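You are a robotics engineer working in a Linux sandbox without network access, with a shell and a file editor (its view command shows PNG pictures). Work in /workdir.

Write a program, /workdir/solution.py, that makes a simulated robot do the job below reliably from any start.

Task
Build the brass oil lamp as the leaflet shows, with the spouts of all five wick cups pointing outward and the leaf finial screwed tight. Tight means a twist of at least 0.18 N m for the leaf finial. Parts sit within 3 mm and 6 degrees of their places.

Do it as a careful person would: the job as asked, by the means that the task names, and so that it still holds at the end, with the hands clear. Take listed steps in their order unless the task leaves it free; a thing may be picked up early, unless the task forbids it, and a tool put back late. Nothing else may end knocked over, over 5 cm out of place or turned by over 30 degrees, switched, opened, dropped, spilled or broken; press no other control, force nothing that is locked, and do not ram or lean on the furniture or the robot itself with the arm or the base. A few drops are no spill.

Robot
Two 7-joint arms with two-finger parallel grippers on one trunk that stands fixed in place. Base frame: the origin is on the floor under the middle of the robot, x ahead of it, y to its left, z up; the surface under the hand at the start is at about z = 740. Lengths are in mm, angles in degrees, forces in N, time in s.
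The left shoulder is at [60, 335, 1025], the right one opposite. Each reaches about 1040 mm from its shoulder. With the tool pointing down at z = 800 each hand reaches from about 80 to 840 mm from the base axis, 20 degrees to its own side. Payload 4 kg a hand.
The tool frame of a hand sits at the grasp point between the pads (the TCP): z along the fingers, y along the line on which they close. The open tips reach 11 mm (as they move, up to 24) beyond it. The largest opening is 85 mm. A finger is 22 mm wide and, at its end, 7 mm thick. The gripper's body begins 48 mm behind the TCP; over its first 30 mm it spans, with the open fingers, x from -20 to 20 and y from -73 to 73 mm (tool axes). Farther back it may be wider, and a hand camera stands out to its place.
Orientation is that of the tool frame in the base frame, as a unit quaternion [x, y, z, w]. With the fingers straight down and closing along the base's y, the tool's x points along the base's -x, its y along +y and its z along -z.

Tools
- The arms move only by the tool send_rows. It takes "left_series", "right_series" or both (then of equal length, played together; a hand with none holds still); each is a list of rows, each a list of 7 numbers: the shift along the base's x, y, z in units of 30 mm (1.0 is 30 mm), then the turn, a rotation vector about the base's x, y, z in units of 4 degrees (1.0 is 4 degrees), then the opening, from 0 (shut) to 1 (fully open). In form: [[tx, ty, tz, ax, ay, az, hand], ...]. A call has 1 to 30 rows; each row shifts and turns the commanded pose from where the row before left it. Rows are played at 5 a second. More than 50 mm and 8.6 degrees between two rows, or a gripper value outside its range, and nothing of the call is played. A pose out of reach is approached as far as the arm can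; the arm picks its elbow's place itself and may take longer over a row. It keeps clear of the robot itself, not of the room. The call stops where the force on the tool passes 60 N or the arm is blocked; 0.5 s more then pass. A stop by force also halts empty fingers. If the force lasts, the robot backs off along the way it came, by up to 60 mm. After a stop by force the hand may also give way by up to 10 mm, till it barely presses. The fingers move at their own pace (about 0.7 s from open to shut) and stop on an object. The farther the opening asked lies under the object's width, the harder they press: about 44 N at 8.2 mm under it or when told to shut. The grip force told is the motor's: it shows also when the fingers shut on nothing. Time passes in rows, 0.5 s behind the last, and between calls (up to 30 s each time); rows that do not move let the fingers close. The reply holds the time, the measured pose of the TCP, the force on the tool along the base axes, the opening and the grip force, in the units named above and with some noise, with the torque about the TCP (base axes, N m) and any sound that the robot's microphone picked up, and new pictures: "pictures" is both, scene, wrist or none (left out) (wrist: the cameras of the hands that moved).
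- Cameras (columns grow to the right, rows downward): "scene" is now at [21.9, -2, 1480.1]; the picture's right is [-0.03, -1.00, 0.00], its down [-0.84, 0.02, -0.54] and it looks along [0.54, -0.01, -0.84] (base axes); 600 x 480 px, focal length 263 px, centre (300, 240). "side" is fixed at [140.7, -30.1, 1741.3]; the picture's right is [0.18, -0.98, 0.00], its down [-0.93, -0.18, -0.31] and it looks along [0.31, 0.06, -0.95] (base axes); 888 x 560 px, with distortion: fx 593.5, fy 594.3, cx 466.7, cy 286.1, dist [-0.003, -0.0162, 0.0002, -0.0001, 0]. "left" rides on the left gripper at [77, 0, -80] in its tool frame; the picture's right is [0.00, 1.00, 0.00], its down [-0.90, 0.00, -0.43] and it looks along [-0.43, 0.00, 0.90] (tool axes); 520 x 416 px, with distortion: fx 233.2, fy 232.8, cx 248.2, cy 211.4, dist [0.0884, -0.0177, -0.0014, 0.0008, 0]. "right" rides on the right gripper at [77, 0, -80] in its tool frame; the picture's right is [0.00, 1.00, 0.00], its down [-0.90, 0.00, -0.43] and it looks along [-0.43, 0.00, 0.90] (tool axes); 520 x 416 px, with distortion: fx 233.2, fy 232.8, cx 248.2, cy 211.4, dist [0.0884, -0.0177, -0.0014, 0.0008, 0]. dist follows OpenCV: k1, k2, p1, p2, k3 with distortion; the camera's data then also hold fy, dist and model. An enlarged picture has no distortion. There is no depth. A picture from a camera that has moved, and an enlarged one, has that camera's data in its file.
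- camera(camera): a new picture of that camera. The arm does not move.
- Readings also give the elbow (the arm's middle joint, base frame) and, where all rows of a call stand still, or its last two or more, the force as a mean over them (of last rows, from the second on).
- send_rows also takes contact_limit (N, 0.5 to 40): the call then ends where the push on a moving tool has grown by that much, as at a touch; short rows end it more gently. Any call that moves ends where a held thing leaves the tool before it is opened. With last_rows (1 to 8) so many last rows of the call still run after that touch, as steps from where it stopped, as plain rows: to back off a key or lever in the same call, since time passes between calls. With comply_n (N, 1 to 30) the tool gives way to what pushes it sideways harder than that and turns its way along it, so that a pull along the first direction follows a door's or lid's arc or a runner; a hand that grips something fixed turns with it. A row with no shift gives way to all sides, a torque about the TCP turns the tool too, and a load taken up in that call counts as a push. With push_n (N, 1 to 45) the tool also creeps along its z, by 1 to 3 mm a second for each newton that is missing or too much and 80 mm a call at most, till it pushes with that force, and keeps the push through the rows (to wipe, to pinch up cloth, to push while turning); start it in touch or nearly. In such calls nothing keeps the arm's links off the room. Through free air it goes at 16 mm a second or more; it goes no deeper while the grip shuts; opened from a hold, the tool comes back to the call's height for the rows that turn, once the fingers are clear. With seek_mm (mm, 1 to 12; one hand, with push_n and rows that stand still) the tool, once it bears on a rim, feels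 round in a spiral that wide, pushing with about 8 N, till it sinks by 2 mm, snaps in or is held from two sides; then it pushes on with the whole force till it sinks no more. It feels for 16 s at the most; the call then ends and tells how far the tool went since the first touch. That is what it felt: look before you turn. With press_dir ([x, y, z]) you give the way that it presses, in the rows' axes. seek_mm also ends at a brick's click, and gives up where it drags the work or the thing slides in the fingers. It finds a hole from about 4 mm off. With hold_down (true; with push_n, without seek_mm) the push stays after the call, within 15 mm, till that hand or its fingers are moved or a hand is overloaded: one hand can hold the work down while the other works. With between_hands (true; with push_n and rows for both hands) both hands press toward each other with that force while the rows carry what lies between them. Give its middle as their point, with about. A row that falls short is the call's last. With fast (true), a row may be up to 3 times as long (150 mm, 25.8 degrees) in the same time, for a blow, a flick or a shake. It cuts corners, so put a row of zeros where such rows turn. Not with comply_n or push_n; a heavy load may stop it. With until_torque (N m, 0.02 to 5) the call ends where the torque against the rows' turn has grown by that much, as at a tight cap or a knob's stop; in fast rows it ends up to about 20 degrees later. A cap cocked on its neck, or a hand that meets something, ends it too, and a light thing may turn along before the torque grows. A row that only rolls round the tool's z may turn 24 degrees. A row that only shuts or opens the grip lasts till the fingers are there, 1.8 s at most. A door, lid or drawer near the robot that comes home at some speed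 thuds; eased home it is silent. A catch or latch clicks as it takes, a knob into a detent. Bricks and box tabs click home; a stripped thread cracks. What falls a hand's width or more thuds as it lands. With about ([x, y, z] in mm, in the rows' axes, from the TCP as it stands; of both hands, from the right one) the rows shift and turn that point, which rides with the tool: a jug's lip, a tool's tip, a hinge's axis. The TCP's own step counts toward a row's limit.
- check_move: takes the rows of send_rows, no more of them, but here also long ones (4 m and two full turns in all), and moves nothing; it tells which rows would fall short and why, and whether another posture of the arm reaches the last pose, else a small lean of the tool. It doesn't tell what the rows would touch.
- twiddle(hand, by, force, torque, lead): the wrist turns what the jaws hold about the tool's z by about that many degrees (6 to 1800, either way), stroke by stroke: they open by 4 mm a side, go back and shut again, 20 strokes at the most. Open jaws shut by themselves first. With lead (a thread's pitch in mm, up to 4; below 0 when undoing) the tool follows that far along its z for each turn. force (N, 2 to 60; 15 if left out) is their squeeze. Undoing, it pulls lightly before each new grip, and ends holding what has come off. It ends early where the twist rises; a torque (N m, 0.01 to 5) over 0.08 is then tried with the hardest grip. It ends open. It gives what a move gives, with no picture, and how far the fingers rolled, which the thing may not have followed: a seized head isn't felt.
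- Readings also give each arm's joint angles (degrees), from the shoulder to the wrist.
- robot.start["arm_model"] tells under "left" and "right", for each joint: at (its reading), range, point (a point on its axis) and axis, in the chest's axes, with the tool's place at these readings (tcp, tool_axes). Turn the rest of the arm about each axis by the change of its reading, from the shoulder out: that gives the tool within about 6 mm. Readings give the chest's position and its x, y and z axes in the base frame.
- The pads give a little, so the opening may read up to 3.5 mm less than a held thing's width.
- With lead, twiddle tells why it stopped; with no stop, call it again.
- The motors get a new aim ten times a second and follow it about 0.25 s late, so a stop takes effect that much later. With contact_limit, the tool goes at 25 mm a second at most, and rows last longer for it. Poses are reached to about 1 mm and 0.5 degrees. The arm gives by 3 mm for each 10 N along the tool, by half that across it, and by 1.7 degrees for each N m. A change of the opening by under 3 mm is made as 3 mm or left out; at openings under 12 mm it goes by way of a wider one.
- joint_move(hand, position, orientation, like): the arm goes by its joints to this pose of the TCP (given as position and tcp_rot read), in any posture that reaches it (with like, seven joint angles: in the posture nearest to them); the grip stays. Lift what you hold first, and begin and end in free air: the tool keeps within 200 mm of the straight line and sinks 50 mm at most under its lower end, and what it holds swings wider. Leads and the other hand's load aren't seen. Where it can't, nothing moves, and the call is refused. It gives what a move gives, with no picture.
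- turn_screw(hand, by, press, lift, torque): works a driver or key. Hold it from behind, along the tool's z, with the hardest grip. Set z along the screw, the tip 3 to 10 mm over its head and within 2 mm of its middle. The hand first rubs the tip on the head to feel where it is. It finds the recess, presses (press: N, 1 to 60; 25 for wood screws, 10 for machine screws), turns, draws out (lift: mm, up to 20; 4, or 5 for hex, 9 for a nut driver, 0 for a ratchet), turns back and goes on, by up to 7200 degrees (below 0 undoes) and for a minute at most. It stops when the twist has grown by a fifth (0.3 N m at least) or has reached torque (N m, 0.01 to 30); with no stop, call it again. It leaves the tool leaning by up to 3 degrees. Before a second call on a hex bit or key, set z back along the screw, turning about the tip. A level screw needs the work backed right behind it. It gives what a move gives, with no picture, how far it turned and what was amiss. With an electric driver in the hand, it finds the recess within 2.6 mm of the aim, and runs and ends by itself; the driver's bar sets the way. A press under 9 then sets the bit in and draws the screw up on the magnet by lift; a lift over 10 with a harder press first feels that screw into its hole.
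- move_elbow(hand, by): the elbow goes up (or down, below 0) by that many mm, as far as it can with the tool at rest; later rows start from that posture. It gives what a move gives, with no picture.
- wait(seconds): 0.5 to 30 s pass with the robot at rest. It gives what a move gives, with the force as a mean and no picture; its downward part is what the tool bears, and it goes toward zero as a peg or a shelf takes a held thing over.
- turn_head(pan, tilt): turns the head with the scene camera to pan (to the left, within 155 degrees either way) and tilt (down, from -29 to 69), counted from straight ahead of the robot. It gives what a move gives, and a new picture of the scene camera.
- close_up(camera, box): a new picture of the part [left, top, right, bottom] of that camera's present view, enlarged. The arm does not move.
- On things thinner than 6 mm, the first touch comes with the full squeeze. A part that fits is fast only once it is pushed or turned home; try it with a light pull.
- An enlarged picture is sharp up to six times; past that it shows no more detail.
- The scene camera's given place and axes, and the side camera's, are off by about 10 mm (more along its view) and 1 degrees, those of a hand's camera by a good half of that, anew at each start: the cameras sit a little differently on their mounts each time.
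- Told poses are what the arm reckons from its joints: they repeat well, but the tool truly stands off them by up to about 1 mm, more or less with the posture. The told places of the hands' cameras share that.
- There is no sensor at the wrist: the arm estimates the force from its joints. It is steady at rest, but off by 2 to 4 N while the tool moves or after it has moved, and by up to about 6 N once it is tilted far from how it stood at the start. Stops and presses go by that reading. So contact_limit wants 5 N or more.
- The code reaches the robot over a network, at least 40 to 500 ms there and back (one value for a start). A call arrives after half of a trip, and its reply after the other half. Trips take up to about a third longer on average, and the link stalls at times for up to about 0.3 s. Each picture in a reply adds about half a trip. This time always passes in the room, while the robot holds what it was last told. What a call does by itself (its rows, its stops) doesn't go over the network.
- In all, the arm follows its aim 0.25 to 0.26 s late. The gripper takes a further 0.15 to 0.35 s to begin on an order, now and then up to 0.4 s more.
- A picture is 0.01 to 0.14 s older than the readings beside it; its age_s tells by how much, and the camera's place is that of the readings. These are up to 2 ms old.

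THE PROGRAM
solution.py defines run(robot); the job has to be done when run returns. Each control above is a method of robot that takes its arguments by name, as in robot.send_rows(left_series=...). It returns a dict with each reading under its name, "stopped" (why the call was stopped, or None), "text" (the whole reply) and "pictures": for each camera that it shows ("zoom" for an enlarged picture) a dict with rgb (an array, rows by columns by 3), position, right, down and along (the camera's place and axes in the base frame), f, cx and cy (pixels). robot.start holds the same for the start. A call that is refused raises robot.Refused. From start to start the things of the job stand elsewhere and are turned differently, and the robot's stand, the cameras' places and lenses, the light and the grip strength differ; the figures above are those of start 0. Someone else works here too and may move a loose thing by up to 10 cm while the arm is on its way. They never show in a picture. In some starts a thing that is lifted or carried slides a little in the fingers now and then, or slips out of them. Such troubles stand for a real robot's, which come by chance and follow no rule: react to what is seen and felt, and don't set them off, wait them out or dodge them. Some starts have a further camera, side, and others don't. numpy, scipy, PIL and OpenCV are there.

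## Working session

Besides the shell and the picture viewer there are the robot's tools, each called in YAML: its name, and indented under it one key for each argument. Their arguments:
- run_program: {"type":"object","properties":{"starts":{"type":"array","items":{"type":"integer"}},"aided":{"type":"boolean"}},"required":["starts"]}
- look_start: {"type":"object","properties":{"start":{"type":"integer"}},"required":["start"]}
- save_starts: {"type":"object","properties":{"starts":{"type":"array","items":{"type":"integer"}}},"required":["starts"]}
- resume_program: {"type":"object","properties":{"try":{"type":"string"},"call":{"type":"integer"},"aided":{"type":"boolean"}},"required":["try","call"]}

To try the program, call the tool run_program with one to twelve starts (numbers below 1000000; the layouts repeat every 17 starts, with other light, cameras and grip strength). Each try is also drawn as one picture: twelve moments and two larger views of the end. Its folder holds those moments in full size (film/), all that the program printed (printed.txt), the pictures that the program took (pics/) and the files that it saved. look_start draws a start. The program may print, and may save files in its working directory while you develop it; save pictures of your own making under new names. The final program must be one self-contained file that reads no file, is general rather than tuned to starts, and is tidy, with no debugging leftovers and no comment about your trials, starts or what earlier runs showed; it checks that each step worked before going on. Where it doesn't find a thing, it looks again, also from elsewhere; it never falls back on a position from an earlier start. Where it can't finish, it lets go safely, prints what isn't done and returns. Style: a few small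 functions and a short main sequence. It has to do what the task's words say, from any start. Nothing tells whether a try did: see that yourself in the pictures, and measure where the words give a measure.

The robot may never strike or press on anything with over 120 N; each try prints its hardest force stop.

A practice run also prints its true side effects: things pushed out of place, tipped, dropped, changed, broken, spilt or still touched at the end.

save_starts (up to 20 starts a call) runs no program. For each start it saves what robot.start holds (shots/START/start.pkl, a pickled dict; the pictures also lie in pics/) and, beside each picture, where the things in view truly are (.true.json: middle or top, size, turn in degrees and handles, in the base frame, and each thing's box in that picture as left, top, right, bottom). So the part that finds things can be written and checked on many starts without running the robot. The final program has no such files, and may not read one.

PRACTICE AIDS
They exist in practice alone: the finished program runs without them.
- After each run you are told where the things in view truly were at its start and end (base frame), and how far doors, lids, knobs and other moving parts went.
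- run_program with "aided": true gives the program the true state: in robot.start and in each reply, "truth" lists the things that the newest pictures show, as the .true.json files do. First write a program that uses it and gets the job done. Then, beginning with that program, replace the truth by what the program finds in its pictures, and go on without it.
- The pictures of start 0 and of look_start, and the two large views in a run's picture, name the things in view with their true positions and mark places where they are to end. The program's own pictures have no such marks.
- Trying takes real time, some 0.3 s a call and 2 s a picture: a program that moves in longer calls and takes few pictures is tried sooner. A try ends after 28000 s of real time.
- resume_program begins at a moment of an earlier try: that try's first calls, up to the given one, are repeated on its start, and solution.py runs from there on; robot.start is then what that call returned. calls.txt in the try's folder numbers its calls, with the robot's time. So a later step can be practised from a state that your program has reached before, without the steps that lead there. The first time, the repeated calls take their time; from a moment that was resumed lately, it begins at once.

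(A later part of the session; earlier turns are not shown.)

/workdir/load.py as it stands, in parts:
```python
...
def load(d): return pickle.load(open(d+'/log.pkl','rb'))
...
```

run_program:
  starts: [54,55,56,57,58,59,60,65]
  aided: true

```text
start 54: the program ran to its end; ended at 1164 s after 443 calls; force stops 0; side effects: none; picture: runs/023_start54/film.png
truly, at the start (base frame, mm): oil lamp foot middle [596.0, 99.0, 847.0], turned 151.0 degrees; tall baluster middle [385.0, 153.0, 775.0], turned -153.0 degrees; five-armed bracket middle [535.0, 454.0, 760.0], turned -28.0 degrees; short baluster middle [519.0, 249.0, 770.0], turned -69.0 degrees; copper drip saucer middle [553.0, -49.0, 763.0], turned 179.0 degrees; fluted bead middle [643.0, 220.0, 758.0], turned 132.0 degrees; spouted wick cup middle [514.0, -228.0, 765.0], turned -1.0 degrees; spouted wick cup middle [655.0, -120.0, 765.0], turned 86.0 degrees; spouted wick cup middle [630.0, -212.0, 765.0], turned 29.0 degrees; spouted wick cup middle [364.0, 44.0, 765.0], turned -45.0 degrees; spouted wick cup middle [355.0, 430.0, 765.0], turned 163.0 degrees; leaf finial middle [354.0, -165.0, 751.0], turned 175.0 degrees; red felt board middle [508.0, 124.0, 745.0], turned -89.0 degrees
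truly, at the end (base frame, mm): oil lamp foot middle [596.0, 99.0, 847.0], turned 145.0 degrees; tall baluster middle [596.0, 99.0, 805.0], turned -158.0 degrees; five-armed bracket middle [592.0, 103.0, 840.0], turned -133.0 degrees; short baluster middle [597.0, 99.0, 870.0], turned -78.0 degrees; copper drip saucer middle [597.0, 99.0, 903.0], turned 79.0 degrees; fluted bead middle [596.0, 99.0, 924.0], turned 127.0 degrees; spouted wick cup middle [548.0, 145.0, 850.0], turned -135.0 degrees; spouted wick cup middle [538.0, 67.0, 850.0], turned -61.0 degrees; spouted wick cup middle [609.0, 33.0, 850.0], turned 12.0 degrees; spouted wick cup middle [625.0, 160.0, 850.0], turned 156.0 degrees; spouted wick cup middle [663.0, 91.0, 850.0], turned 84.0 degrees; leaf finial middle [596.0, 99.0, 960.0], turned -96.0 degrees; red felt board middle [508.0, 124.0, 745.0], turned -89.0 degrees; leaflet middle [874.0, 62.0, 873.0], turned -83.0 degrees
 
  tighten 0.20
  roll 165 z981.3 tw-0.38 j7 -114 stopped in row 4 (left hand): the torque grew
  roll 8 z981.3 tw0.66 j7 -108 
  tighten 0.52
 screwed True 0.0 j[  21.1   40.5   -4.2   59.7    2.5   79.5 -107.2]
 insp[86] True 0.73 d[-0.4  0.3 -0.6] l0.7 
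The lamp is built.
end t 1162.8 real 1701

start 55: the program ran to its end; ended at 1701 s after 723 calls; force stops 0; side effects: none; picture: runs/023_start55/film.png
truly, at the start (base frame, mm): oil lamp foot middle [574.0, 72.0, 847.0], turned -96.0 degrees; tall baluster middle [534.0, 507.0, 756.0], turned 170.0 degrees; five-armed bracket middle [658.0, 357.0, 760.0], turned 11.0 degrees; short baluster middle [663.0, -13.0, 770.0], turned -50.0 degrees; copper drip saucer middle [640.0, -109.0, 763.0], turned 12.0 degrees; fluted bead middle [499.0, 262.0, 758.0], turned 159.0 degrees; spouted wick cup middle [587.0, 232.0, 765.0], turned 18.0 degrees; spouted wick cup middle [465.0, -35.0, 765.0], turned 129.0 degrees; spouted wick cup middle [461.0, -275.0, 765.0], turned -162.0 degrees; spouted wick cup middle [699.0, -262.0, 754.0], turned 47.0 degrees; spouted wick cup middle [443.0, 305.0, 765.0], turned 92.0 degrees; leaf finial middle [533.0, -318.0, 750.0], turned 94.0 degrees; red felt board middle [554.0, 74.0, 745.0], turned -96.0 degrees
truly, at the end (base frame, mm): oil lamp foot middle [574.0, 73.0, 847.0], turned -98.0 degrees; tall baluster middle [574.0, 73.0, 805.0], turned -69.0 degrees; five-armed bracket middle [575.0, 67.0, 840.0], turned 6.0 degrees; short baluster middle [575.0, 73.0, 870.0], turned 51.0 degrees; copper drip saucer middle [575.0, 73.0, 903.0], turned 7.0 degrees; fluted bead middle [574.0, 73.0, 924.0], turned 156.0 degrees; spouted wick cup middle [513.0, 46.0, 850.0], turned -68.0 degrees; spouted wick cup middle [608.0, 131.0, 850.0], turned 148.0 degrees; spouted wick cup middle [640.0, 59.0, 850.0], turned 80.0 degrees; spouted wick cup middle [581.0, 6.0, 850.0], turned 5.0 degrees; spouted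 wick cup middle [530.0, 123.0, 850.0], turned -137.0 degrees; leaf finial middle [574.0, 73.0, 960.0], turned 87.0 degrees; red felt board middle [554.0, 75.0, 745.0], turned -96.0 degrees; leaflet middle [903.0, 170.0, 873.0], turned -83.0 degrees
  tighten 0.23
  roll 160 z981.8 tw-0.31 j7 -119 stopped in row 3 (left hand): the torque grew
  roll 8 z981.8 tw0.36 j7 -114 
  tighten 0.34
 screwed True -1.7 j[  25.8   39.    -1.2   62.1    0.6   78.6 -112.9]
 insp[199] True 0.71 d[ 0.5  0.2 -0.7] l0.7 
The lamp is built.
end t 1700.3 real 2416

start 56: the program ran to its end; ended at 1094 s after 467 calls; force stops 0; side effects: none; picture: runs/023_start56/film.png
truly, at the start (base frame, mm): oil lamp foot middle [569.0, 113.0, 847.0], turned 5.0 degrees; tall baluster middle [516.0, 485.0, 775.0], turned 149.0 degrees; five-armed bracket middle [605.0, 347.0, 760.0], turned -52.0 degrees; short baluster middle [367.0, 244.0, 770.0], turned -89.0 degrees; copper drip saucer middle [342.0, -23.0, 760.0], turned -134.0 degrees; fluted bead middle [585.0, 472.0, 758.0], turned 174.0 degrees; spouted wick cup middle [601.0, -122.0, 765.0], turned -160.0 degrees; spouted wick cup middle [610.0, -251.0, 765.0], turned -101.0 degrees; spouted wick cup middle [443.0, -65.0, 765.0], turned 87.0 degrees; spouted wick cup middle [329.0, 113.0, 755.0], turned -63.0 degrees; spouted wick cup middle [416.0, 498.0, 765.0], turned 157.0 degrees; leaf finial middle [424.0, -182.0, 758.0], turned -161.0 degrees; red felt board middle [510.0, 123.0, 745.0], turned -92.0 degrees
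truly, at the end (base frame, mm): oil lamp foot middle [570.0, 112.0, 847.0], turned 5.0 degrees; tall baluster middle [571.0, 112.0, 805.0], turned 149.0 degrees; five-armed bracket middle [564.0, 113.0, 840.0], turned -101.0 degrees; short baluster middle [570.0, 112.0, 870.0], turned 82.0 degrees; copper drip saucer middle [570.0, 112.0, 903.0], turned 150.0 degrees; fluted bead middle [570.0, 112.0, 924.0], turned 174.0 degrees; spouted wick cup middle [538.0, 54.0, 850.0], turned -29.0 degrees; spouted wick cup middle [504.0, 125.0, 850.0], turned -99.0 degrees; spouted wick cup middle [563.0, 178.0, 850.0], turned -174.0 degrees; spouted wick cup middle [616.0, 63.0, 850.0], turned 42.0 degrees; spouted wick cup middle [632.0, 140.0, 850.0], turned 116.0 degrees; leaf finial middle [570.0, 112.0, 960.0], turned -82.0 degrees; red felt board middle [510.0, 123.0, 745.0], turned -92.0 degrees; leaflet middle [863.0, 165.0, 873.0], turned -91.0 degrees

  tighten 0.00
  roll 180 z981.4 tw-0.07 j7 -126 stopped in row 3 (left hand): the torque grew
  roll 8 z981.4 tw0.45 j7 -119 
  tighten 0.31
 screwed True -0.4 j[  24.6   36.2    2.6   67.3   -1.1   76.7 -118.7]
 insp[86] True 0.78 d[ 1.1 -0.6 -0.7] l1.3 
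The lamp is built.
end t 1093.6 real 1620

start 57: the program ran to its end; ended at 1280 s after 564 calls; force stops 0; side effects: none; picture: runs/023_start57/film.png
truly, at the start (base frame, mm): oil lamp foot middle [352.0, 131.0, 847.0], turned 120.0 degrees; tall baluster middle [698.0, 293.0, 756.0], turned 92.0 degrees; five-armed bracket middle [590.0, 414.0, 760.0], turned 99.0 degrees; short baluster middle [494.0, 6.0, 770.0], turned -117.0 degrees; copper drip saucer middle [638.0, -106.0, 763.0], turned 79.0 degrees; fluted bead middle [462.0, 279.0, 758.0], turned -115.0 degrees; spouted wick cup middle [496.0, -159.0, 765.0], turned 148.0 degrees; spouted wick cup middle [628.0, 42.0, 765.0], turned 125.0 degrees; spouted wick cup middle [368.0, -173.0, 765.0], turned 93.0 degrees; spouted wick cup middle [369.0, -47.0, 765.0], turned -103.0 degrees; spouted wick cup middle [352.0, 439.0, 765.0], turned -18.0 degrees; leaf finial middle [586.0, -228.0, 753.0], turned -175.0 degrees; red felt board middle [497.0, 148.0, 745.0], turned -90.0 degrees; leaflet middle [821.0, 208.0, 873.0], turned -96.0 degrees
truly, at the end (base frame, mm): oil lamp foot middle [403.0, 131.0, 847.0], turned 121.0 degrees; tall baluster middle [403.0, 131.0, 805.0], turned 53.0 degrees; five-armed bracket middle [400.0, 137.0, 840.0], turned -149.0 degrees; short baluster middle [403.0, 131.0, 870.0], turned -118.0 degrees; copper drip saucer middle [404.0, 131.0, 903.0], turned -12.0 degrees; fluted bead middle [403.0, 132.0, 924.0], turned -112.0 degrees; spouted wick cup middle [337.0, 117.0, 850.0], turned -77.0 degrees; spouted wick cup middle [397.0, 65.0, 850.0], turned -7.0 degrees; spouted wick cup middle [464.0, 106.0, 850.0], turned 67.0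 degrees; spouted wick cup middle [369.0, 189.0, 850.0], turned -148.0 degrees; spouted wick cup middle [447.0, 182.0, 850.0], turned 141.0 degrees; leaf finial middle [403.0, 131.0, 960.0], turned 95.0 degrees; red felt board middle [497.0, 148.0, 745.0], turned -90.0 degrees
 
  tighten 0.03
  roll 180 z983.1 tw0.0 j7 -129 stopped in row 3 (left hand): the torque grew
  roll 8 z983.1 tw0.68 j7 -123 
  tighten 0.30
 screwed True -0.2 j[  32.4   15.4    3.4  100.6   -1.1   63.8 -122.4]
 insp[141] True 0.71 d[ 0.3 -0.  -0.1] l0.3 
The lamp is built.
end t 1279.9 real 1880

start 58: the program ran to its end; ended at 1223 s after 557 calls; force stops 0; side effects: none; picture: runs/023_start58/film.png
truly, at the start (base frame, mm): oil lamp foot middle [528.0, 106.0, 847.0], turned -118.0 degrees; tall baluster middle [695.0, -18.0, 756.0], turned -108.0 degrees; five-armed bracket middle [604.0, 423.0, 760.0], turned 180.0 degrees; short baluster middle [368.0, 100.0, 770.0], turned 88.0 degrees; copper drip saucer middle [639.0, -116.0, 762.0], turned 40.0 degrees; fluted bead middle [371.0, 456.0, 752.0], turned -166.0 degrees; spouted wick cup middle [656.0, 229.0, 765.0], turned -131.0 degrees; spouted wick cup middle [415.0, -118.0, 765.0], turned -28.0 degrees; spouted wick cup middle [386.0, -234.0, 765.0], turned 27.0 degrees; spouted wick cup middle [508.0, -199.0, 765.0], turned 61.0 degrees; spouted wick cup middle [372.0, 269.0, 765.0], turned 26.0 degrees; leaf finial middle [346.0, -153.0, 758.0], turned 174.0 degrees; red felt board middle [504.0, 125.0, 745.0], turned -95.0 degrees; leaflet middle [872.0, 60.0, 873.0], turned -76.0 degrees
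truly, at the end (base frame, mm): oil lamp foot middle [527.0, 107.0, 847.0], turned -118.0 degrees; tall baluster middle [527.0, 107.0, 805.0], turned 141.0 degrees; five-armed bracket middle [524.0, 112.0, 840.0], turned -139.0 degrees; short baluster middle [528.0, 107.0, 870.0], turned 81.0 degrees; copper drip saucer middle [527.0, 107.0, 903.0], turned 28.0 degrees; fluted bead middle [527.0, 107.0, 924.0], turned -64.0 degrees; spouted wick cup middle [562.0, 165.0, 850.0], turned 149.0 degrees; spouted wick cup middle [593.0, 92.0, 850.0], turned 77.0 degrees; spouted wick cup middle [484.0, 159.0, 850.0], turned -139.0 degrees; spouted wick cup middle [534.0, 41.0, 850.0], turned 6.0 degrees; spouted wick cup middle [466.0, 81.0, 850.0], turned -66.0 degrees; leaf finial middle [527.0, 107.0, 960.0], turned 97.0 degrees; red felt board middle [504.0, 126.0, 745.0], turned -95.0 degrees; leaflet middle [872.0, 60.0, 873.0], turned -76.0 degrees
  tighten 0.00
  roll 180 z981.1 tw-0.28 j7 -127 stopped in row 4 (left hand): the torque grew
  roll 8 z981.1 tw0.25 j7 -121 
  tighten 0.26
 screwed True -0.6 j[  26.3   30.8    1.8   76.9   -1.3   71.9 -120.4]
 insp[130] True 0.72 d[-0.7  0.4 -0.6] l0.6 
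The lamp is built.
end t 1222.7 real 1854

start 59: the program ran to its end; ended at 1294 s after 549 calls; force stops 0; side effects: ol bead on the floor; picture: runs/023_start59/film.png
truly, at the start (base frame, mm): oil lamp foot middle [699.0, 18.0, 847.0], turned -161.0 degrees; tall baluster middle [706.0, 194.0, 775.0], turned -74.0 degrees; five-armed bracket middle [617.0, 393.0, 760.0], turned 73.0 degrees; short baluster middle [559.0, 245.0, 770.0], turned 165.0 degrees; copper drip saucer middle [434.0, -103.0, 763.0], turned 102.0 degrees; fluted bead middle [405.0, 288.0, 758.0], turned -165.0 degrees; spouted wick cup middle [513.0, -31.0, 765.0], turned -86.0 degrees; spouted wick cup middle [380.0, 137.0, 753.0], turned -62.0 degrees; spouted wick cup middle [524.0, -238.0, 765.0], turned 107.0 degrees; spouted wick cup middle [584.0, -99.0, 765.0], turned -23.0 degrees; spouted wick cup middle [474.0, 336.0, 765.0], turned 70.0 degrees; leaf finial middle [700.0, -191.0, 759.0], turned 3.0 degrees; red felt board middle [564.0, 98.0, 745.0], turned -86.0 degrees
truly, at the end (base frame, mm): oil lamp foot middle [590.0, 78.0, 847.0], turned -161.0 degrees; tall baluster middle [589.0, 77.0, 805.0], turned -8.0 degrees; five-armed bracket middle [588.0, 72.0, 840.0], turned -12.0 degrees; short baluster middle [590.0, 77.0, 870.0], turned 164.0 degrees; copper drip saucer middle [590.0, 77.0, 903.0], turned -62.0 degrees; fluted bead middle [-533.0, 650.0, 8.0], turned 164.0 degrees; spouted wick cup middle [574.0, 13.0, 850.0], turned -13.0 degrees; spouted wick cup middle [639.0, 122.0, 850.0], turned 132.0 degrees; spouted wick cup middle [647.0, 44.0, 850.0], turned 63.0 degrees; spouted wick cup middle [522.0, 71.0, 850.0],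 turned -83.0 degrees; spouted wick cup middle [562.0, 140.0, 850.0], turned -156.0 degrees; leaf finial middle [466.0, -19.0, 778.0], turned 66.0 degrees; red felt board middle [564.0, 98.0, 745.0], turned -86.0 degrees
cups
 room [588.9  78. ]
 lamp[181] 0.52 [589.2  77.9] err[-0.8 -0.1  0. ] t0 y-161.0
  askew 0.2 0.80
  askew 0.3 0.86
survey 1277.5 fin/0:0.60 bea/48:0.54 []
 stock ['bead'] 5 cups
Stopped, as no fluted bead is in sight and within reach. Not fitted: fluted bead, leaf finial
end t 1277.5 real 1750

start 60: the program ran to its end; ended at 1423 s after 609 calls; force stops 0; side effects: none; picture: runs/023_start60/film.png
truly, at the start (base frame, mm): oil lamp foot middle [273.0, 217.0, 847.0], turned 6.0 degrees; tall baluster middle [600.0, 113.0, 756.0], turned -92.0 degrees; five-armed bracket middle [452.0, 365.0, 760.0], turned 4.0 degrees; short baluster middle [581.0, 178.0, 753.0], turned 88.0 degrees; copper drip saucer middle [448.0, -84.0, 763.0], turned -17.0 degrees; fluted bead middle [465.0, 142.0, 758.0], turned -45.0 degrees; spouted wick cup middle [336.0, -243.0, 765.0], turned -90.0 degrees; spouted wick cup middle [357.0, -126.0, 765.0], turned 4.0 degrees; spouted wick cup middle [497.0, -197.0, 765.0], turned 34.0 degrees; spouted wick cup middle [263.0, -246.0, 765.0], turned 93.0 degrees; spouted wick cup middle [289.0, 371.0, 765.0], turned 59.0 degrees; leaf finial middle [356.0, -316.0, 758.0], turned 73.0 degrees; red felt board middle [396.0, 40.0, 745.0], turned -92.0 degrees; leaflet middle [740.0, 148.0, 873.0], turned -89.0 degrees
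truly, at the end (base frame, mm): oil lamp foot middle [343.0, 128.0, 847.0], turned 4.0 degrees; tall baluster middle [343.0, 128.0, 805.0], turned -69.0 degrees; five-armed bracket middle [348.0, 126.0, 840.0], turned 62.0 degrees; short baluster middle [343.0, 128.0, 870.0], turned 171.0 degrees; copper drip saucer middle [343.0, 129.0, 903.0], turned 155.0 degrees; fluted bead middle [343.0, 129.0, 924.0], turned -47.0 degrees; spouted wick cup middle [402.0, 96.0, 850.0], turned 61.0 degrees; spouted wick cup middle [276.0, 120.0, 850.0], turned -84.0 degrees; spouted wick cup middle [330.0, 63.0, 850.0], turned -11.0 degrees; spouted wick cup middle [314.0, 189.0, 850.0], turned -154.0 degrees; spouted wick cup middle [391.0, 175.0, 850.0], turned 131.0 degrees; leaf finial middle [343.0, 128.0, 960.0], turned 87.0 degrees; red felt board middle [396.0, 40.0, 745.0], turned -92.0 degrees; leaflet middle [740.0, 148.0, 873.0], turned -89.0 degrees
 tw0.05 j7 20 
  roll 180 z980.2 tw-0.09 j7 -128 stopped in row 4 (left hand): the torque grew
  roll 8 z980.2 tw0.44 j7 -122 
  tighten 0.33
 screwed True -1.4 j[  33.5    9.8   -2.1  108.7    0.3   61.4 -121.3]
 insp[109] True 0.75 d[-0.6  0.1  0.3] l1.1 
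The lamp is built.
end t 1422.5 real 2035

start 65: the program ran to its end; ended at 72 s after 28 calls; force stops 0; side effects: none; picture: runs/023_start65/film.png
truly, at the start (base frame, mm): oil lamp foot middle [551.0, 124.0, 847.0], turned -87.0 degrees; tall baluster middle [548.0, 10.0, 775.0], turned 100.0 degrees; five-armed bracket middle [458.0, 568.0, 758.0], turned -128.0 degrees; short baluster middle [427.0, 40.0, 770.0], turned 146.0 degrees; copper drip saucer middle [347.0, 137.0, 760.0], turned 150.0 degrees; fluted bead middle [378.0, 249.0, 758.0], turned 104.0 degrees; spouted wick cup middle [656.0, -122.0, 765.0], turned -22.0 degrees; spouted wick cup middle [490.0, -105.0, 765.0], turned 37.0 degrees; spouted wick cup middle [411.0, -97.0, 765.0], turned -13.0 degrees; spouted wick cup middle [676.0, 13.0, 753.0], turned 136.0 degrees; spouted wick cup middle [392.0, 367.0, 765.0], turned 33.0 degrees; leaf finial middle [497.0, -198.0, 753.0], turned 164.0 degrees; red felt board middle [507.0, 174.0, 745.0], turned -90.0 degrees; leaflet middle [852.0, 201.0, 873.0], turned -89.0 degrees
truly, at the end (base frame, mm): oil lamp foot middle [551.0, 124.0, 847.0], turned -87.0 degrees; tall baluster middle [548.0, 10.0, 775.0], turned 100.0 degrees; five-armed bracket middle [458.0, 568.0, 758.0], turned -128.0 degrees; short baluster middle [427.0, 40.0, 770.0], turned 146.0 degrees; copper drip saucer middle [347.0, 137.0, 760.0], turned 150.0 degrees; fluted bead middle [378.0, 249.0, 758.0], turned 104.0 degrees; spouted wick cup middle [656.0, -122.0, 765.0], turned -22.0 degrees; spouted wick cup middle [490.0, -105.0, 765.0], turned 37.0 degrees; spouted wick cup middle [411.0, -97.0, 765.0], turned -13.0 degrees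; spouted wick cup middle [676.0, 13.0, 753.0], turned 136.0 degrees; spouted wick cup middle [392.0, 367.0, 765.0], turned 33.0 degrees; leaf finial middle [497.0, -198.0, 753.0], turned 164.0 degrees; red felt board middle [507.0, 174.0, 745.0], turned -90.0 degrees; leaflet middle [852.0, 201.0, 873.0], turned -89.0 degrees
Stopped, as the lamp's foot is not where it seemed. Not fitted: tall baluster, five-armed bracket, wick cup, short baluster, drip saucer, fluted bead, leaf finial
end t 71.6 real 41
```

```bash
cd /workdir; cat runs/023_start65/full.txt; ls runs/023_start65 runs/023_start65/pics; echo; grep -n -A60 "bead/" runs/023_start59/full.txt | cut -c1-170 | tail -70
```

```text
Stopped, as the lamp's foot is not where it seemed. Not fitted: tall baluster, five-armed bracket, wick cup, short baluster, drip saucer, fluted bead, leaf finial
end t 71.6 real 41
runs/023_start65:
calls.txt
calls_full.txt
film
film.png
full.txt
log.pkl
pics
printed.txt
solution.py

runs/023_start65/pics:
000_left.json
000_left.png
000_right.json
000_right.png
000_scene.json
000_scene.png
000_side.json
000_side.png
005_scene.json
005_scene.png
006_zoom.json
006_zoom.png
008_zoom.json
008_zoom.png
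012_zoom.json
012_zoom.png
014_zoom.json
014_zoom.png
017_scene.json
017_scene.png
018_zoom.json
018_zoom.png
020_zoom.json
020_zoom.png
024_zoom.json
024_zoom.png
026_zoom.json
026_zoom.png
029_scene.json
029_scene.png
030_zoom.json
030_zoom.png
032_zoom.json
032_zoom.png
036_zoom.json
036_zoom.png
038_zoom.json
038_zoom.png

81:#365 t853 bead/0 lS(24,24) c14 w27g5
82- loc[91] True bead 0.83 l0.0 err[-2.2  1.2  0.6] t0 y-165.0
83-Looking again, as the fluted bead slipped out of the fingers.
84- lamp[93] 0.52 [590.5  78.7] err[0.5 0.7 0. ] t0 y-161.0
85-  askew 2.1 0.87
86-  askew 0.5 0.77
87-survey 971.2 fin/0:0.61 bea/91:0.43 []
88- stock ['bead'] 5 cups
89- room [590.5  78.7]
90- lamp[128] 0.51 [588.9  78. ] err[-1.1  0.   0. ] t0 y-161.0
91-  askew 0.1 0.79
92-  askew 0.5 0.88
93-survey 1122.4 fin/0:0.59 bea/48:0.53 []
94- stock ['bead'] 5 cups
95- room [588.9  78. ]
96- lamp[181] 0.52 [589.2  77.9] err[-0.8 -0.1  0. ] t0 y-161.0
97-  askew 0.2 0.80
98-  askew 0.3 0.86
99-survey 1277.5 fin/0:0.60 bea/48:0.54 []
100- stock ['bead'] 5 cups
101-Stopped, as no fluted bead is in sight and within reach. Not fitted: fluted bead, leaf finial
102-end t 1277.5 real 1750
```

```bash
cd /workdir; cat mont.py; cat cs.py; python3 cs.py runs/023_start59 362 380; python3 mont.py pics/m.png 4 0.5 runs/023_start65/pics/{006,008,012,014,018,020,024,026}_zoom.png
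```

```text
import sys
from PIL import Image
def mont(files,out,cols=3,scale=1):
    ims=[Image.open(f).convert('RGB') if isinstance(f,str) else Image.fromarray(f) for f in files]
    ims=[m.resize((int(m.width*scale),int(m.height*scale)),Image.LANCZOS) for m in ims]
    w=max(m.width for m in ims); h=max(m.height for m in ims)
    W=Image.new('RGB',(w*cols,h*((len(ims)+cols-1)//cols)))
    for i,m in enumerate(ims): W.paste(m,((i%cols)*w,(i//cols)*h))
    W.save(out)
if __name__=='__main__': mont(sys.argv[4:],sys.argv[1],int(sys.argv[2]),float(sys.argv[3]))
"""python3 cs.py RUNDIR first last : compact list of calls"""
import sys,re,glob
d=glob.glob('runs/'+sys.argv[1]+'*')[0]; a,b=map(int,sys.argv[2:4])
for blk in open(d+'/calls_full.txt').read().split('--- ')[1:]:
    n=int(blk.split()[0])
    if not a<=n<=b: continue
    head=blk.split('\n')[0]; side='left' if 'left' in head else 'right'
    g=lambda k:(re.search(rf'^{k}: (.*)$',blk,re.M) or [0,''])[1]
    head=re.sub(r"'orientation.*|'like.*|\{|\}|'|_series|send_rows ",'',head); head=re.sub(r'(\d\.\d\d)\d+',r'\1',head)
    extra=[l[:110] for l in blk.split('\n')[1:] if l and not re.match(r'(left|right|t:|chest|head)',l)]
    print(head[:95],'|',g('t'),g(side+'_position'),'w',g(side+'_opening'),g(side+'_gripper_force'),'F',g(side+'_ft_force'),*extra)Traceback (most recent call last):
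  File "/workdir/cs.py", line 3, in <module>
    d=glob.glob('runs/'+sys.argv[1]+'*')[0]; a,b=map(int,sys.argv[2:4])
      ~~~~~~~~~~~~~~~~~~~~~~~~~~~~~~~~~~^^^
IndexError: list index out of range
```

```bash
cd /workdir; python3 cs.py 023_start59 364 376
```

```text
364 left: (5, [0.0, 0.0, 2.17, 0.0, 0.0, 0.0, 2.24]) | 852.8 [589.1, 77.2, 984.6] w 37.4 0.1 F [0.6, 0.2, -0.4]
366 left: (1, [0.0, 0.0, 0.0, 0.0, 0.0, 0.0, 0.48]) | 856.4 [589.0, 77.2, 984.3] w 40.7 0.1 F [0.4, 0.1, 0.1]
367 left: (2, [0.0, 0.0, 1.69, 0.0, 0.0, 0.0, 0.96]) | 857.5 [588.6, 77.4, 1035.3] w 40.7 0.0 F [0.3, 0.1, -0.3]
368 joint_move hand: left, position: [402.78, 288.36, 1035.0],  | 868.7 [402.9, 288.4, 1035.0] w 40.3 0.1 F [0.4, 0.7, -1.4]
369 left: (7, [-0.0, -0.0, -6.42, -0.0, 0.03, 0.03, 3.38]) | 870.8 [402.2, 288.6, 841.7] w 40.3 0.0 F [0.7, -0.3, 1.0]
371 left: (1, [0.05, 0.06, -0.93, -0.1, -0.01, 0.03, 0.48]) | 875.6 [404.1, 289.7, 814.0] w 40.7 0.1 F [1.1, 0.6, 0.0]
372 left: (1, [-0.01, 0.02, -0.01, 0.02, -0.02, 0.01, 0.48]) | 876.5 [404.1, 290.9, 814.7] w 40.7 0.0 F [0.9, 0.1, 0.2]
373 left: (1, [-0.01, -0.02, -0.03, 0.0, 0.0, 0.0, 0.48]) | 877.4 [404.0, 291.0, 813.3] w 40.3 0.0 F [0.5, 0.4, 1.0]
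374 left: (9, [0.0, 0.0, -1.15, 0.0, 0.0, 0.0, 4.34]), contact_limit: 10 | 879.9 [403.3, 290.8, 779.0] w 40.3 0.1 F [-0.2, 1.9, 1.2]
375 left: (1, [0.0, 0.0, 0.0, 0.0, 0.0, 0.0, 0.0]) | 881.4 [403.4, 290.8, 779.3] w 25.2 43.2 F [0.0, 1.8, 1.5]
376 left: (5, [0.0, 0.0, 2.17, 0.0, 0.0, 0.0, 0.0]) | 883.0 [403.6, 290.6, 844.4] w 25.2 42.8 F [-2.2, -1.1, -2.0]
```

View /workdir/pics/m.png

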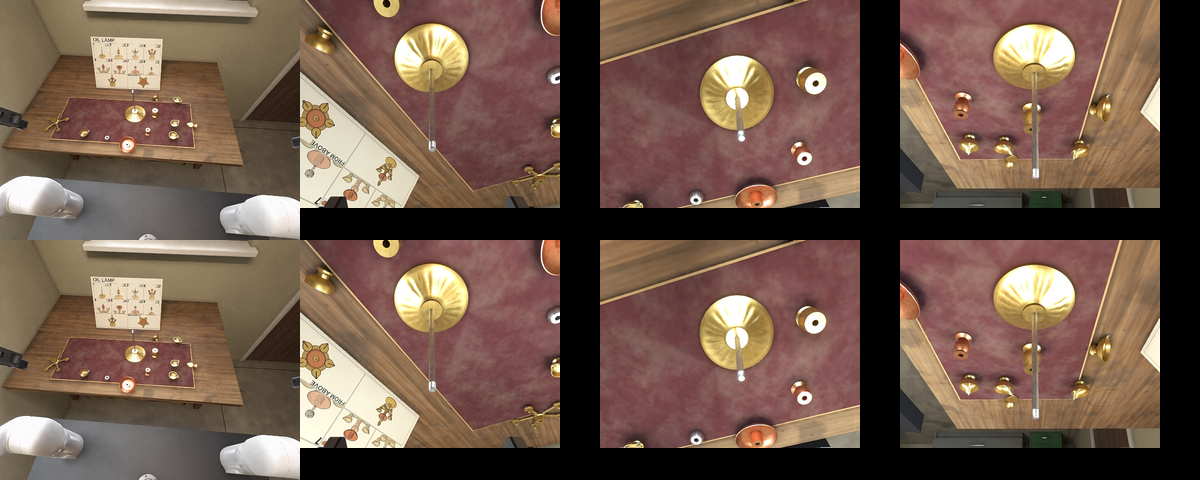

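```bash
cd /workdir; cat ov.py; python3 - <<'E'
import pickle,numpy as np
L=pickle.load(open('runs/023_start65/log.pkl','rb'))['log']
np.set_printoptions(precision=1,suppress=True)
for l in L: print(l['side'],l['n'],l['radius'],[(k,T[:3,3],round(s,2)) for k,T,s in l['fits']])
E
python3 cs.py 023_start59 377 386; python3 ov.py 023_start65 0 1 2
```

```text
"""python3 ov.py RUN i j k ... : overlays of the best fit on logged looks"""
import sys
from load import *
d=glob.glob('runs/'+sys.argv[1]+'*')[0]; L=load(d)['log']; ims=[]
for a in sys.argv[2:]:
    e=L[int(a)]; v=view(e); v.fingers=e['T'],hand_boxes(max(e['width']-3,4.5),e['width'])[:6]
    f=max(e['fits'],key=lambda f:f[2]) if e['fits'] else None
    im=overlay(v,[(SHAPE[f[0]],f[1])] if f else [])
    cv2.putText(im,f"{a} {f and f[0]} {f and round(f[2],2)}",(5,20),0,.7,(255,255,0),2); ims.append(im)
mont(ims,'pics/ov.png',min(3,len(ims)))
left 6 150 [('foot', array([560.7, 134.9, 737.6]), np.float64(0.74))]
left 8 135 [('foot', array([542.7, 127.6, 733.7]), np.float64(0.87))]
left 10 135 [('foot', array([548.9, 101.8, 753.1]), np.float64(0.24))]
left 15 150 [('foot', array([560.6, 134.9, 737.8]), np.float64(0.78))]
left 17 135 [('foot', array([542.8, 127.7, 733.6]), np.float64(0.87))]
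left 19 135 [('foot', array([549.4,  96.4, 748.4]), np.float64(0.26))]
left 24 150 [('foot', array([560.4, 135.1, 737.8]), np.float64(0.76))]
left 26 135 [('foot', array([542.7, 127.7, 733.2]), np.float64(0.91))]
left 28 135 [('foot', array([554.3, 109.8, 749.4]), np.float64(0.31))]
377 left: (7, [0.0, 0.0, 6.35, 0.0, 0.0, 0.0, 0.0]) | 885.4 [403.9, 290.1, 1034.7] w 0.0 29.2 F [-0.5, 0.6, -1.4] heard: thud stopped in row 7 (left hand): the held thing left the tool; the commanded pose is now the measured one
378 joint_move hand: left, position: [588.37, 79.77, 1035.0],  | 888.1 [588.6, 79.4, 1035.2] w 0.0 28.3 F [-0.6, 1.8, -1.8] heard: thud, thud
379 left: (1, [-0.01, 0.01, -0.25, -0.06, -0.01, 0.08, 0.0]) | 889.0 [588.4, 80.4, 1027.4] w 0.0 29.5 F [-0.2, 1.8, -0.2]
380 left: (4, [0.0, 0.0, 0.0, 0.0, 0.0, 0.0, 0.0]) | 890.5 [588.3, 80.4, 1027.6] w 0.0 29.1 F [-0.2, 1.8, -0.1]
381 left: (4, [0.0, 0.0, 0.0, 0.0, 0.0, 0.0, 0.0]) | 892.0 [588.3, 80.4, 1027.6] w 0.0 29.0 F [-0.2, 1.8, -0.2]
382 left: (1, [0.0, 0.0, 0.0, 0.0, 0.0, 0.0, 0.48]) | 893.5 [588.3, 80.4, 1027.6] w 40.3 0.0 F [-0.2, 1.8, -0.1]
383 left: (5, [0.0, 0.0, 2.17, 0.0, 0.0, 0.0, 2.41]) | 895.2 [587.9, 80.4, 1092.2] w 40.3 0.1 F [-0.4, -0.9, -1.1]
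384 joint_move hand: left, position: [588.78, 253.52, 1044.86],  | 897.4 [588.9, 254.4, 1044.9] w 40.3 0.0 F [-0.7, 0.7, -1.4]
```

View /workdir/pics/ov.png

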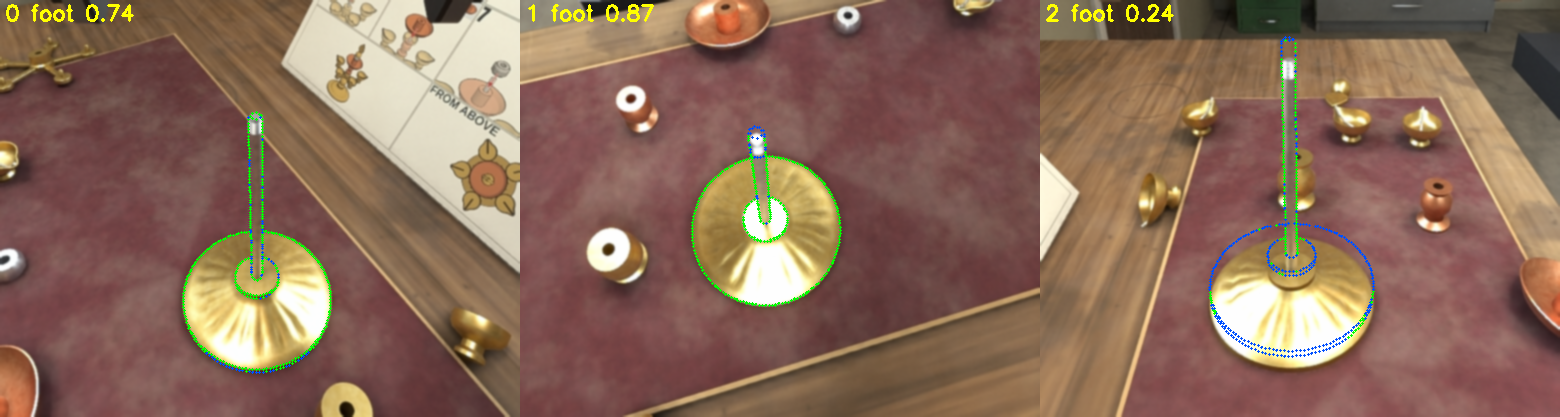

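```bash
cd /workdir; for d in runs/022_start5* runs/023_start*; do echo "== $d: $(grep -c '^#' $d/full.txt) moves"; grep -n -B3 "Looking again\|Stopped\|stays" $d/full.txt | grep "Looking\|Stopped\|#\|stays" | cut -c1-130; grep -n "left the tool" $d/calls_full.txt | wc -l; done
```

```text
== runs/022_start51: 23 moves
16-#107 t229 cup/3 rU(3,-0) c9 w42g0
18:Looking again, as the fingers shut to 0 mm on a width of 42 mm.
36-#223 t450 short/92 rU(35,-57) c17 w27g0
38:Looking again, as the short baluster slipped out of the fingers.
83-#448 t860 cup/3 lS(2,-0) c3 w42g0
86:Looking again, as the left arm could not swing: stopped (left hand): the held thing left the tool; the commanded pose is now th
2
== runs/022_start52: 20 moves
0
== runs/022_start53: 18 moves
91-#400 t786 bead/0 lS(0,-0) c10 w27g1
93:Looking again, as the fingers shut to 0 mm on a width of 27 mm.
0
== runs/022_start55: 17 moves
4-#53 t121 short/1 rU(-12,-12) c5 w27g0
6:Looking again, as the right hand did not get to its place: stopped in row 3 (right hand): the held thing left the tool; the comm
39-#228 t520 bracket/1 lS(33,33) c14 w27g1
41:Looking again, as the five-armed bracket slipped out of the fingers.
44-#284 t635 bracket/1 lS(-46,-45) c15 w27g2
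46:Looking again, as the five-armed bracket slipped out of the fingers.
49-#339 t755 bracket/1 lS(34,33) c15 w27g2
51:Looking again, as the five-armed bracket slipped out of the fingers.
84-#512 t1128 cup/1 rU(0,-0) c3 w42g0
86:Looking again, as the wick cup slipped out of the fingers.
91:Stopped, as no wick cup is in sight and within reach. Not fitted: wick cup, short baluster, drip saucer, fluted bead, leaf fini
5
== runs/023_start54: 13 moves
0
== runs/023_start55: 21 moves
12-#77 t216 cup/63 rU(-3,-63) c20 w42g2
14:Looking again, as the right hand did not get to its place: stopped in row 5 (right hand): the held thing left the tool; the com
18-#139 t348 cup/65 rU(8,-57) c15 w42g2
20:Looking again, as the wick cup slipped out of the fingers.
2
== runs/023_start56: 15 moves
0
== runs/023_start57: 16 moves
60-#295 t686 cup/1 rS(-0,-0) c1 w42g0
62:Looking again, as the fingers shut to 0 mm on a width of 42 mm.
0
== runs/023_start58: 16 moves
31-#167 t386 bracket/0 lS(33,33) c10 w27g1
33:Looking again, as the five-armed bracket slipped out of the fingers.
1
== runs/023_start59: 13 moves
81-#365 t853 bead/0 lS(24,24) c14 w27g5
83:Looking again, as the fluted bead slipped out of the fingers.
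101:Stopped, as no fluted bead is in sight and within reach. Not fitted: fluted bead, leaf finial
1
== runs/023_start60: 20 moves
0
== runs/023_start65: 0 moves
1:Stopped, as the lamp's foot is not where it seemed. Not fitted: tall baluster, five-armed bracket, wick cup, short baluster, dri
0
```

```bash
cd /workdir; cat runs/023_start55/full.txt | grep -v "roll\|tighten\|askew" | cut -c1-150 | head -150
```

```text
cal left 35.2 [-4.3  1.3  9.9] [574.2  71.9]
cal right 62.5 [-1.2 -6.4 -5.8] [573.8  72.1]
survey 137.3 sho/1:0.84 cup/3:0.84 cup/1:0.80 sau/0:0.84 bea/1:0.77 cup/1:0.82 bra/1:0.67 cup/63:0.63 cup/4:0.75 fin/94:0.72 tal/90:0.57 []
 room [573.8  72.1]
#53 t137 short/1 rU(-12,-12) c5 w27g0
 loc[35] True short 0.82 l0.0 err[-0.4  0.4  1. ] t0 y-50.0
 hand[36] w26.9 0.83 d[ 0.5 -0.  -0.  -0.  -0.   0.2] l0.2 err[0.5 0.3 1.3] t0 y25.0
 down True 1.0 F[ 1.6 -0.1  5.3]
 loc[37] True short 0.87 l0.0 err[ 0.2 -0.2  1. ] t0 y26.0
#72 t196 cup/63 rU(-5,-68) c16 w42g2
 loc[38] False cup 0.72 l62.9 err[-1.9  4.9  2.9] t63 y47.0
#77 t216 cup/63 rU(-3,-63) c20 w42g2
 loc[39] True cup 0.79 l62.7 err[-1.4  5.   3. ] t63 y47.0
Looking again, as the right hand did not get to its place: stopped in row 5 (right hand): the held thing left the tool; the commanded pose is now the 
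 lamp[41] 0.83 [573.7  71.8] err[-0.3 -0.2  0. ] t0 y-96.0
survey 348.4 cup/2:0.86 cup/1:0.82 cup/65:0.72 sau/0:0.84 bea/1:0.76 sho/0:0.79 cup/0:0.77 bra/1:0.66 cup/1:0.81 fin/94:0.72 tal/90:0.59 []
 stock ['tall'] 0 cups
#139 t348 cup/65 rU(8,-57) c15 w42g2
 loc[75] True cup 0.79 l65.2 err[-4.3 -0.3  4.6] t65 y129.0
Looking again, as the wick cup slipped out of the fingers.
 lamp[77] 0.81 [573.7  71.8] err[-0.3 -0.2  0. ] t0 y-96.0
survey 485.5 cup/2:0.86 cup/1:0.81 cup/0:0.76 sau/0:0.84 bea/1:0.76 sho/0:0.80 cup/0:0.76 bra/1:0.66 cup/1:0.81 fin/94:0.73 tal/90:0.58 []
 stock ['tall'] 0 cups
#197 t486 tall/90 lL(12,12) c19 w35g0
 loc[109] True tall 0.66 l89.9 err[ 0.  -0.9  0.6] t90 y170.0
 hand[110] w32.5 0.82 d[-0.1 -0.5 -0.1 -0.   0.  -0.1] l90.0 err[ 0.4 -0.3 -0.1] t90 y150.0
 down True -0.8 F[-0.1 -0.3 -1.8]
 loc[111] True tall 0.80 l89.9 err[-0.1 -0.9  0.6] t90 y150.0
#218 t547 tall/90 lU(33,-57) c18 w35g0
 loc[112] True tall 0.75 l90.1 err[-0.4 -0.6  0.5] t90 y150.0
 hand[113] w32.5 0.85 d[ 0.9 -0.2  1.4 -0.1  2.5 -0.2] l2.6 err[ 0.5 -0.1  0.9] t2 y-98.0
 down True 0.6 F[ 2.5 -2.   3. ]
 loc[114] True tall 0.85 l0.0 err[ 0.  -0.   0.8] t0 y-97.0
#238 t599 tall/0 lS(33,33) c8 w35g0
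 loc[115] True tall 0.73 l0.0 err[-0.5  0.4  0.2] t0 y-97.0
 hand[116] w32.5 0.74 d[-0.3 -0.6 -0.1  0.1 -0.   0.1] l0.2 err[-0.  -0.8 -0. ] t0 y-68.0
 tip[117] 0.73 d[0.3 0.7 0.4]
 seated True 0.5 F[ 1.5 -0.9  4.6]
 insp[118] True 0.68 d[-0.2  0.2  0.2] l0.1 
#263 t660 bracket/1 lS(34,33) c12 w27g1
 loc[119] True bracket 0.64 l0.0 err[-0.6  5.5  0.3] t0 y11.0
 hand[120] w26.4 0.63 d[ 0.2 -0.5  0.4  2.   0.   3.1] l0.3 err[-1.7  4.8 -0.1] t1 y18.0
 tip[121] 0.77 d[ 0.5 -0.1  0.3]
 seated True 0.6 F[ 1.1  0.2 -0.2]
 insp[122] True 0.68 d[-0.3  0.6  0.3] l0.2 
#291 t720 cup/2 lS(2,-0) c2 w42g0
 loc[123] True cup 0.82 l0.0 err[-4.1 -3.6 -0.4] t0 y129.0
 hand[124] w41.7 0.73 d[ 0.1 -0.2 -0.1 -0.   0.  -0.2] l0.4 err[-2.1 -4.  -0. ] t0 y152.0
 seat[125] 0.70 d[-0.9  0.7 -0.3]
 seated True -1.0 F[1.5 0.1 1. ]
 insp[126] True 0.81 d[-0.9 -1.1  0.1] l0.7 yaw-2.0
#313 t768 cup/1 lS(-13,-12) c3 w42g0
 loc[127] True cup 0.76 l0.0 err[-1.6  4.9 -0.2] t0 y18.0
 hand[128] w41.7 0.84 d[ 0.  -0.9  0.5 -0.  -0.   0.2] l0.2 err[ 5.1  2.4 -1.1] t0 y-65.0
 seat[129] 0.63 d[-0.5  0.3 -0.8]
 seated True -0.5 F[ 1.4 -0.9  2.4]
 insp[130] True 0.80 d[0.1 0.2 0.5] l1.2 yaw-1.3
#339 t813 cup/0 rS(0,-0) c3 w42g0
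 loc[131] True cup 0.86 l0.0 err[-4.4 -2.3  0.2] t0 y117.0
 hand[132] w41.7 0.83 d[ 0.6  0.6 -0.6  0.   0.   4.7] l0.1 err[-0.7  3.8  0.7] t0 y3.0
 seat[133] 0.72 d[-0.2  0.3 -0.1]
 seated True -0.1 F[ 0.3 -0.4  4.3]
 insp[134] True 0.86 d[-0.5  0.7  1. ] l0.7 yaw-1.1
#364 t865 cup/0 lS(0,-0) c3 w42g0
 loc[135] True cup 0.82 l0.0 err[-4.8 -0.5 -0.4] t0 y92.0
 hand[136] w41.1 0.74 d[-0.3 -0.2 -0.5 -0.   0.   0.1] l0.2 err[ 3.  -3.8 -0.2] t0 y-136.0
 seat[137] 0.80 d[-0.1  0.3 -0.1]
 seated True -0.7 F[-1.3  0.7  2.6]
 insp[138] True 0.77 d[ 0.2 -1.   0.1] l1.2 yaw1.6
#389 t920 cup/1 rU(0,-0) c6 w42g0
 loc[139] True cup 0.72 l0.0 err[ 1.2 -4.5  0.5] t0 y-162.0
 hand[140] w41.7 0.71 d[ 0.4 -0.3 -0.3 -0.  -0.   2.9] l0.1 err[ 1.6 -4.3  0.8] t0 y-153.0
 down True 1.6 F[-0.5 -0.5  8.2]
 loc[141] True cup 0.79 l0.0 err[ 2.7 -4.   0.3] t0 y-153.0
#412 t972 cup/0 lS(0,-0) c4 w42g0
 loc[142] True cup 0.73 l0.0 err[ 2.7 -4.8  0.1] t0 y-153.0
 hand[143] w40.8 0.74 d[ 0.6  0.6  0.6 -0.  -0.  -2.3] l0.2 err[-4.4  0.4 -0.6] t0 y82.0
 seat[144] 0.80 d[0.2 0.3 0.4]
 seated True -0.7 F[0.3 0.3 2.4]
 insp[145] True 0.81 d[-0.7  0.6  0.3] l0.5 yaw1.9
#438 t1034 short/0 lS(-33,-33) c7 w27g0
 loc[146] True short 0.76 l0.0 err[ 0.1 -1.2  1.1] t0 y26.0
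 hand[147] w24.8 0.78 d[-0.  -0.1 -0.   0.  -0.  -0. ] l0.0 err[-0.3 -0.1  0.6] t0 y53.0
 tip[148] 0.67 d[0.6 0.1 0.1]
 seated True 1.1 F[0.7 1.2 4.8]
 insp[149] True 0.66 d[0.4 1.6 0.3] l1.6 
#462 t1084 saucer/0 rS(-12,-12) c8 w24g0
 loc[150] True saucer 0.82 l0.0 err[ 0.4 -0.2  1.3] t0 y12.0
 hand[151] w22.4 0.81 d[ 0.9  1.4  0.6 -0.1  0.   0.4] l0.2 err[-0.4 -0.2  0.7] t0 y9.0
 tip[152] 0.74 d[0.5 0.1 0.1]
 seated True 1.2 F[0.3 0.4 4.2]
 insp[153] True 0.75 d[0.1 0.4 1.1] l0.2 
#490 t1136 bead/1 lS(0,-0) c12 w27g1
 loc[154] True bead 0.80 l0.0 err[-0.1 -0.1  0.3] t0 y159.0
 hand[155] w25.2 0.87 d[-0.1 -0.4 -0.1 -0.  -0.   0. ] l0.0 err[0.3 0.3 0.3] t0 y158.0
 tip[156] 0.77 d[ 0.7  0.6 -0.1]
 seated True 0.5 F[ 0.3 -0.3  4.2]
 insp[157] True 0.76 d[-0.5  0.  -0.2] l0.4 
 room [573.7  71.8]
 lamp[159] 0.48 [574.1  72.1] err[0.1 0.1 0. ] t0 y-96.0
survey 1244.1 fin/99:0.64 []
 stock ['finial'] 5 cups
#553 t1244 finial/99 rL(-3,0) c17 w26g8
 loc[187] True finial 0.70 l98.4 err[ 0.  -0.9  0.5] t99 y89.0
 hand[188] w24.8 0.68 d[-0.1  0.5  0.2 24.4  2.8  5.9] l99.6 err[-0.   0.5  0.4] t101 y-123.0
 down True -0.3 F[0.5 2.2 0.6]
 loc[189] True finial 0.71 l102.1 err[ 1.1 -0.2 -1.4] t102 y-123.0
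#574 t1302 finial/102 rL(-0,-0) c5 w26g0
 loc[190] True finial 0.82 l102.6 err[ 0.  -0.5  1. ] t102 y-123.0
 hand[191] w24.5 0.74 d[ 0.   1.8  0.  -4.3 -0.8  2.3] l101.1 err[ 0.2 -1.4  1.6] t101 y-125.0
 down True 0.5 F[ 1.8 -0.5  5.1]
 loc[192] True finial 0.81 l101.1 err[ 0.  -0.5  0.3] t101 y-124.0
#594 t1348 finial/101 rU(33,-68) c21 w26g5
 loc[193] True finial 0.63 l99.4 err[0.1 0.4 0.2] t101 y-124.0
 hand[194] w24.5 0.66 d[ 0.4 -0.1 -1.3  1.2 -0.  -0.5] l0.2 err[ 0.1 -0.9  1.5] t1 y-132.0
 down True -1.0 F[0.3 0.2 4.2]
 loc[195] False finial 0.48 l0.0 err[ 0.2 -0.7  0. ] t0 y-130.0
#615 t1396 finial/0 lS(0,-0) c4 w5g0
 loc[196] True finial 0.60 l0.0 err[ 0.3 -0.5  0.5] t0 y-130.0
 hand[197] w4.8 0.65 d[-1.5 -0.7  1.7 -0.  -0.  -0.9] l0.2 err[ 0.  -0.6 -1.7] t0 y120.0
 tip[198] 0.72 d[-0.4  0.   0.2]
 screwed True -1.7 j[  25.8   39.    -1.2   62.1    0.6   78.6 -112.9]
 insp[199] True 0.71 d[ 0.5  0.2 -0.7] l0.7 
The lamp is built.
end t 1700.3 real 2416
```

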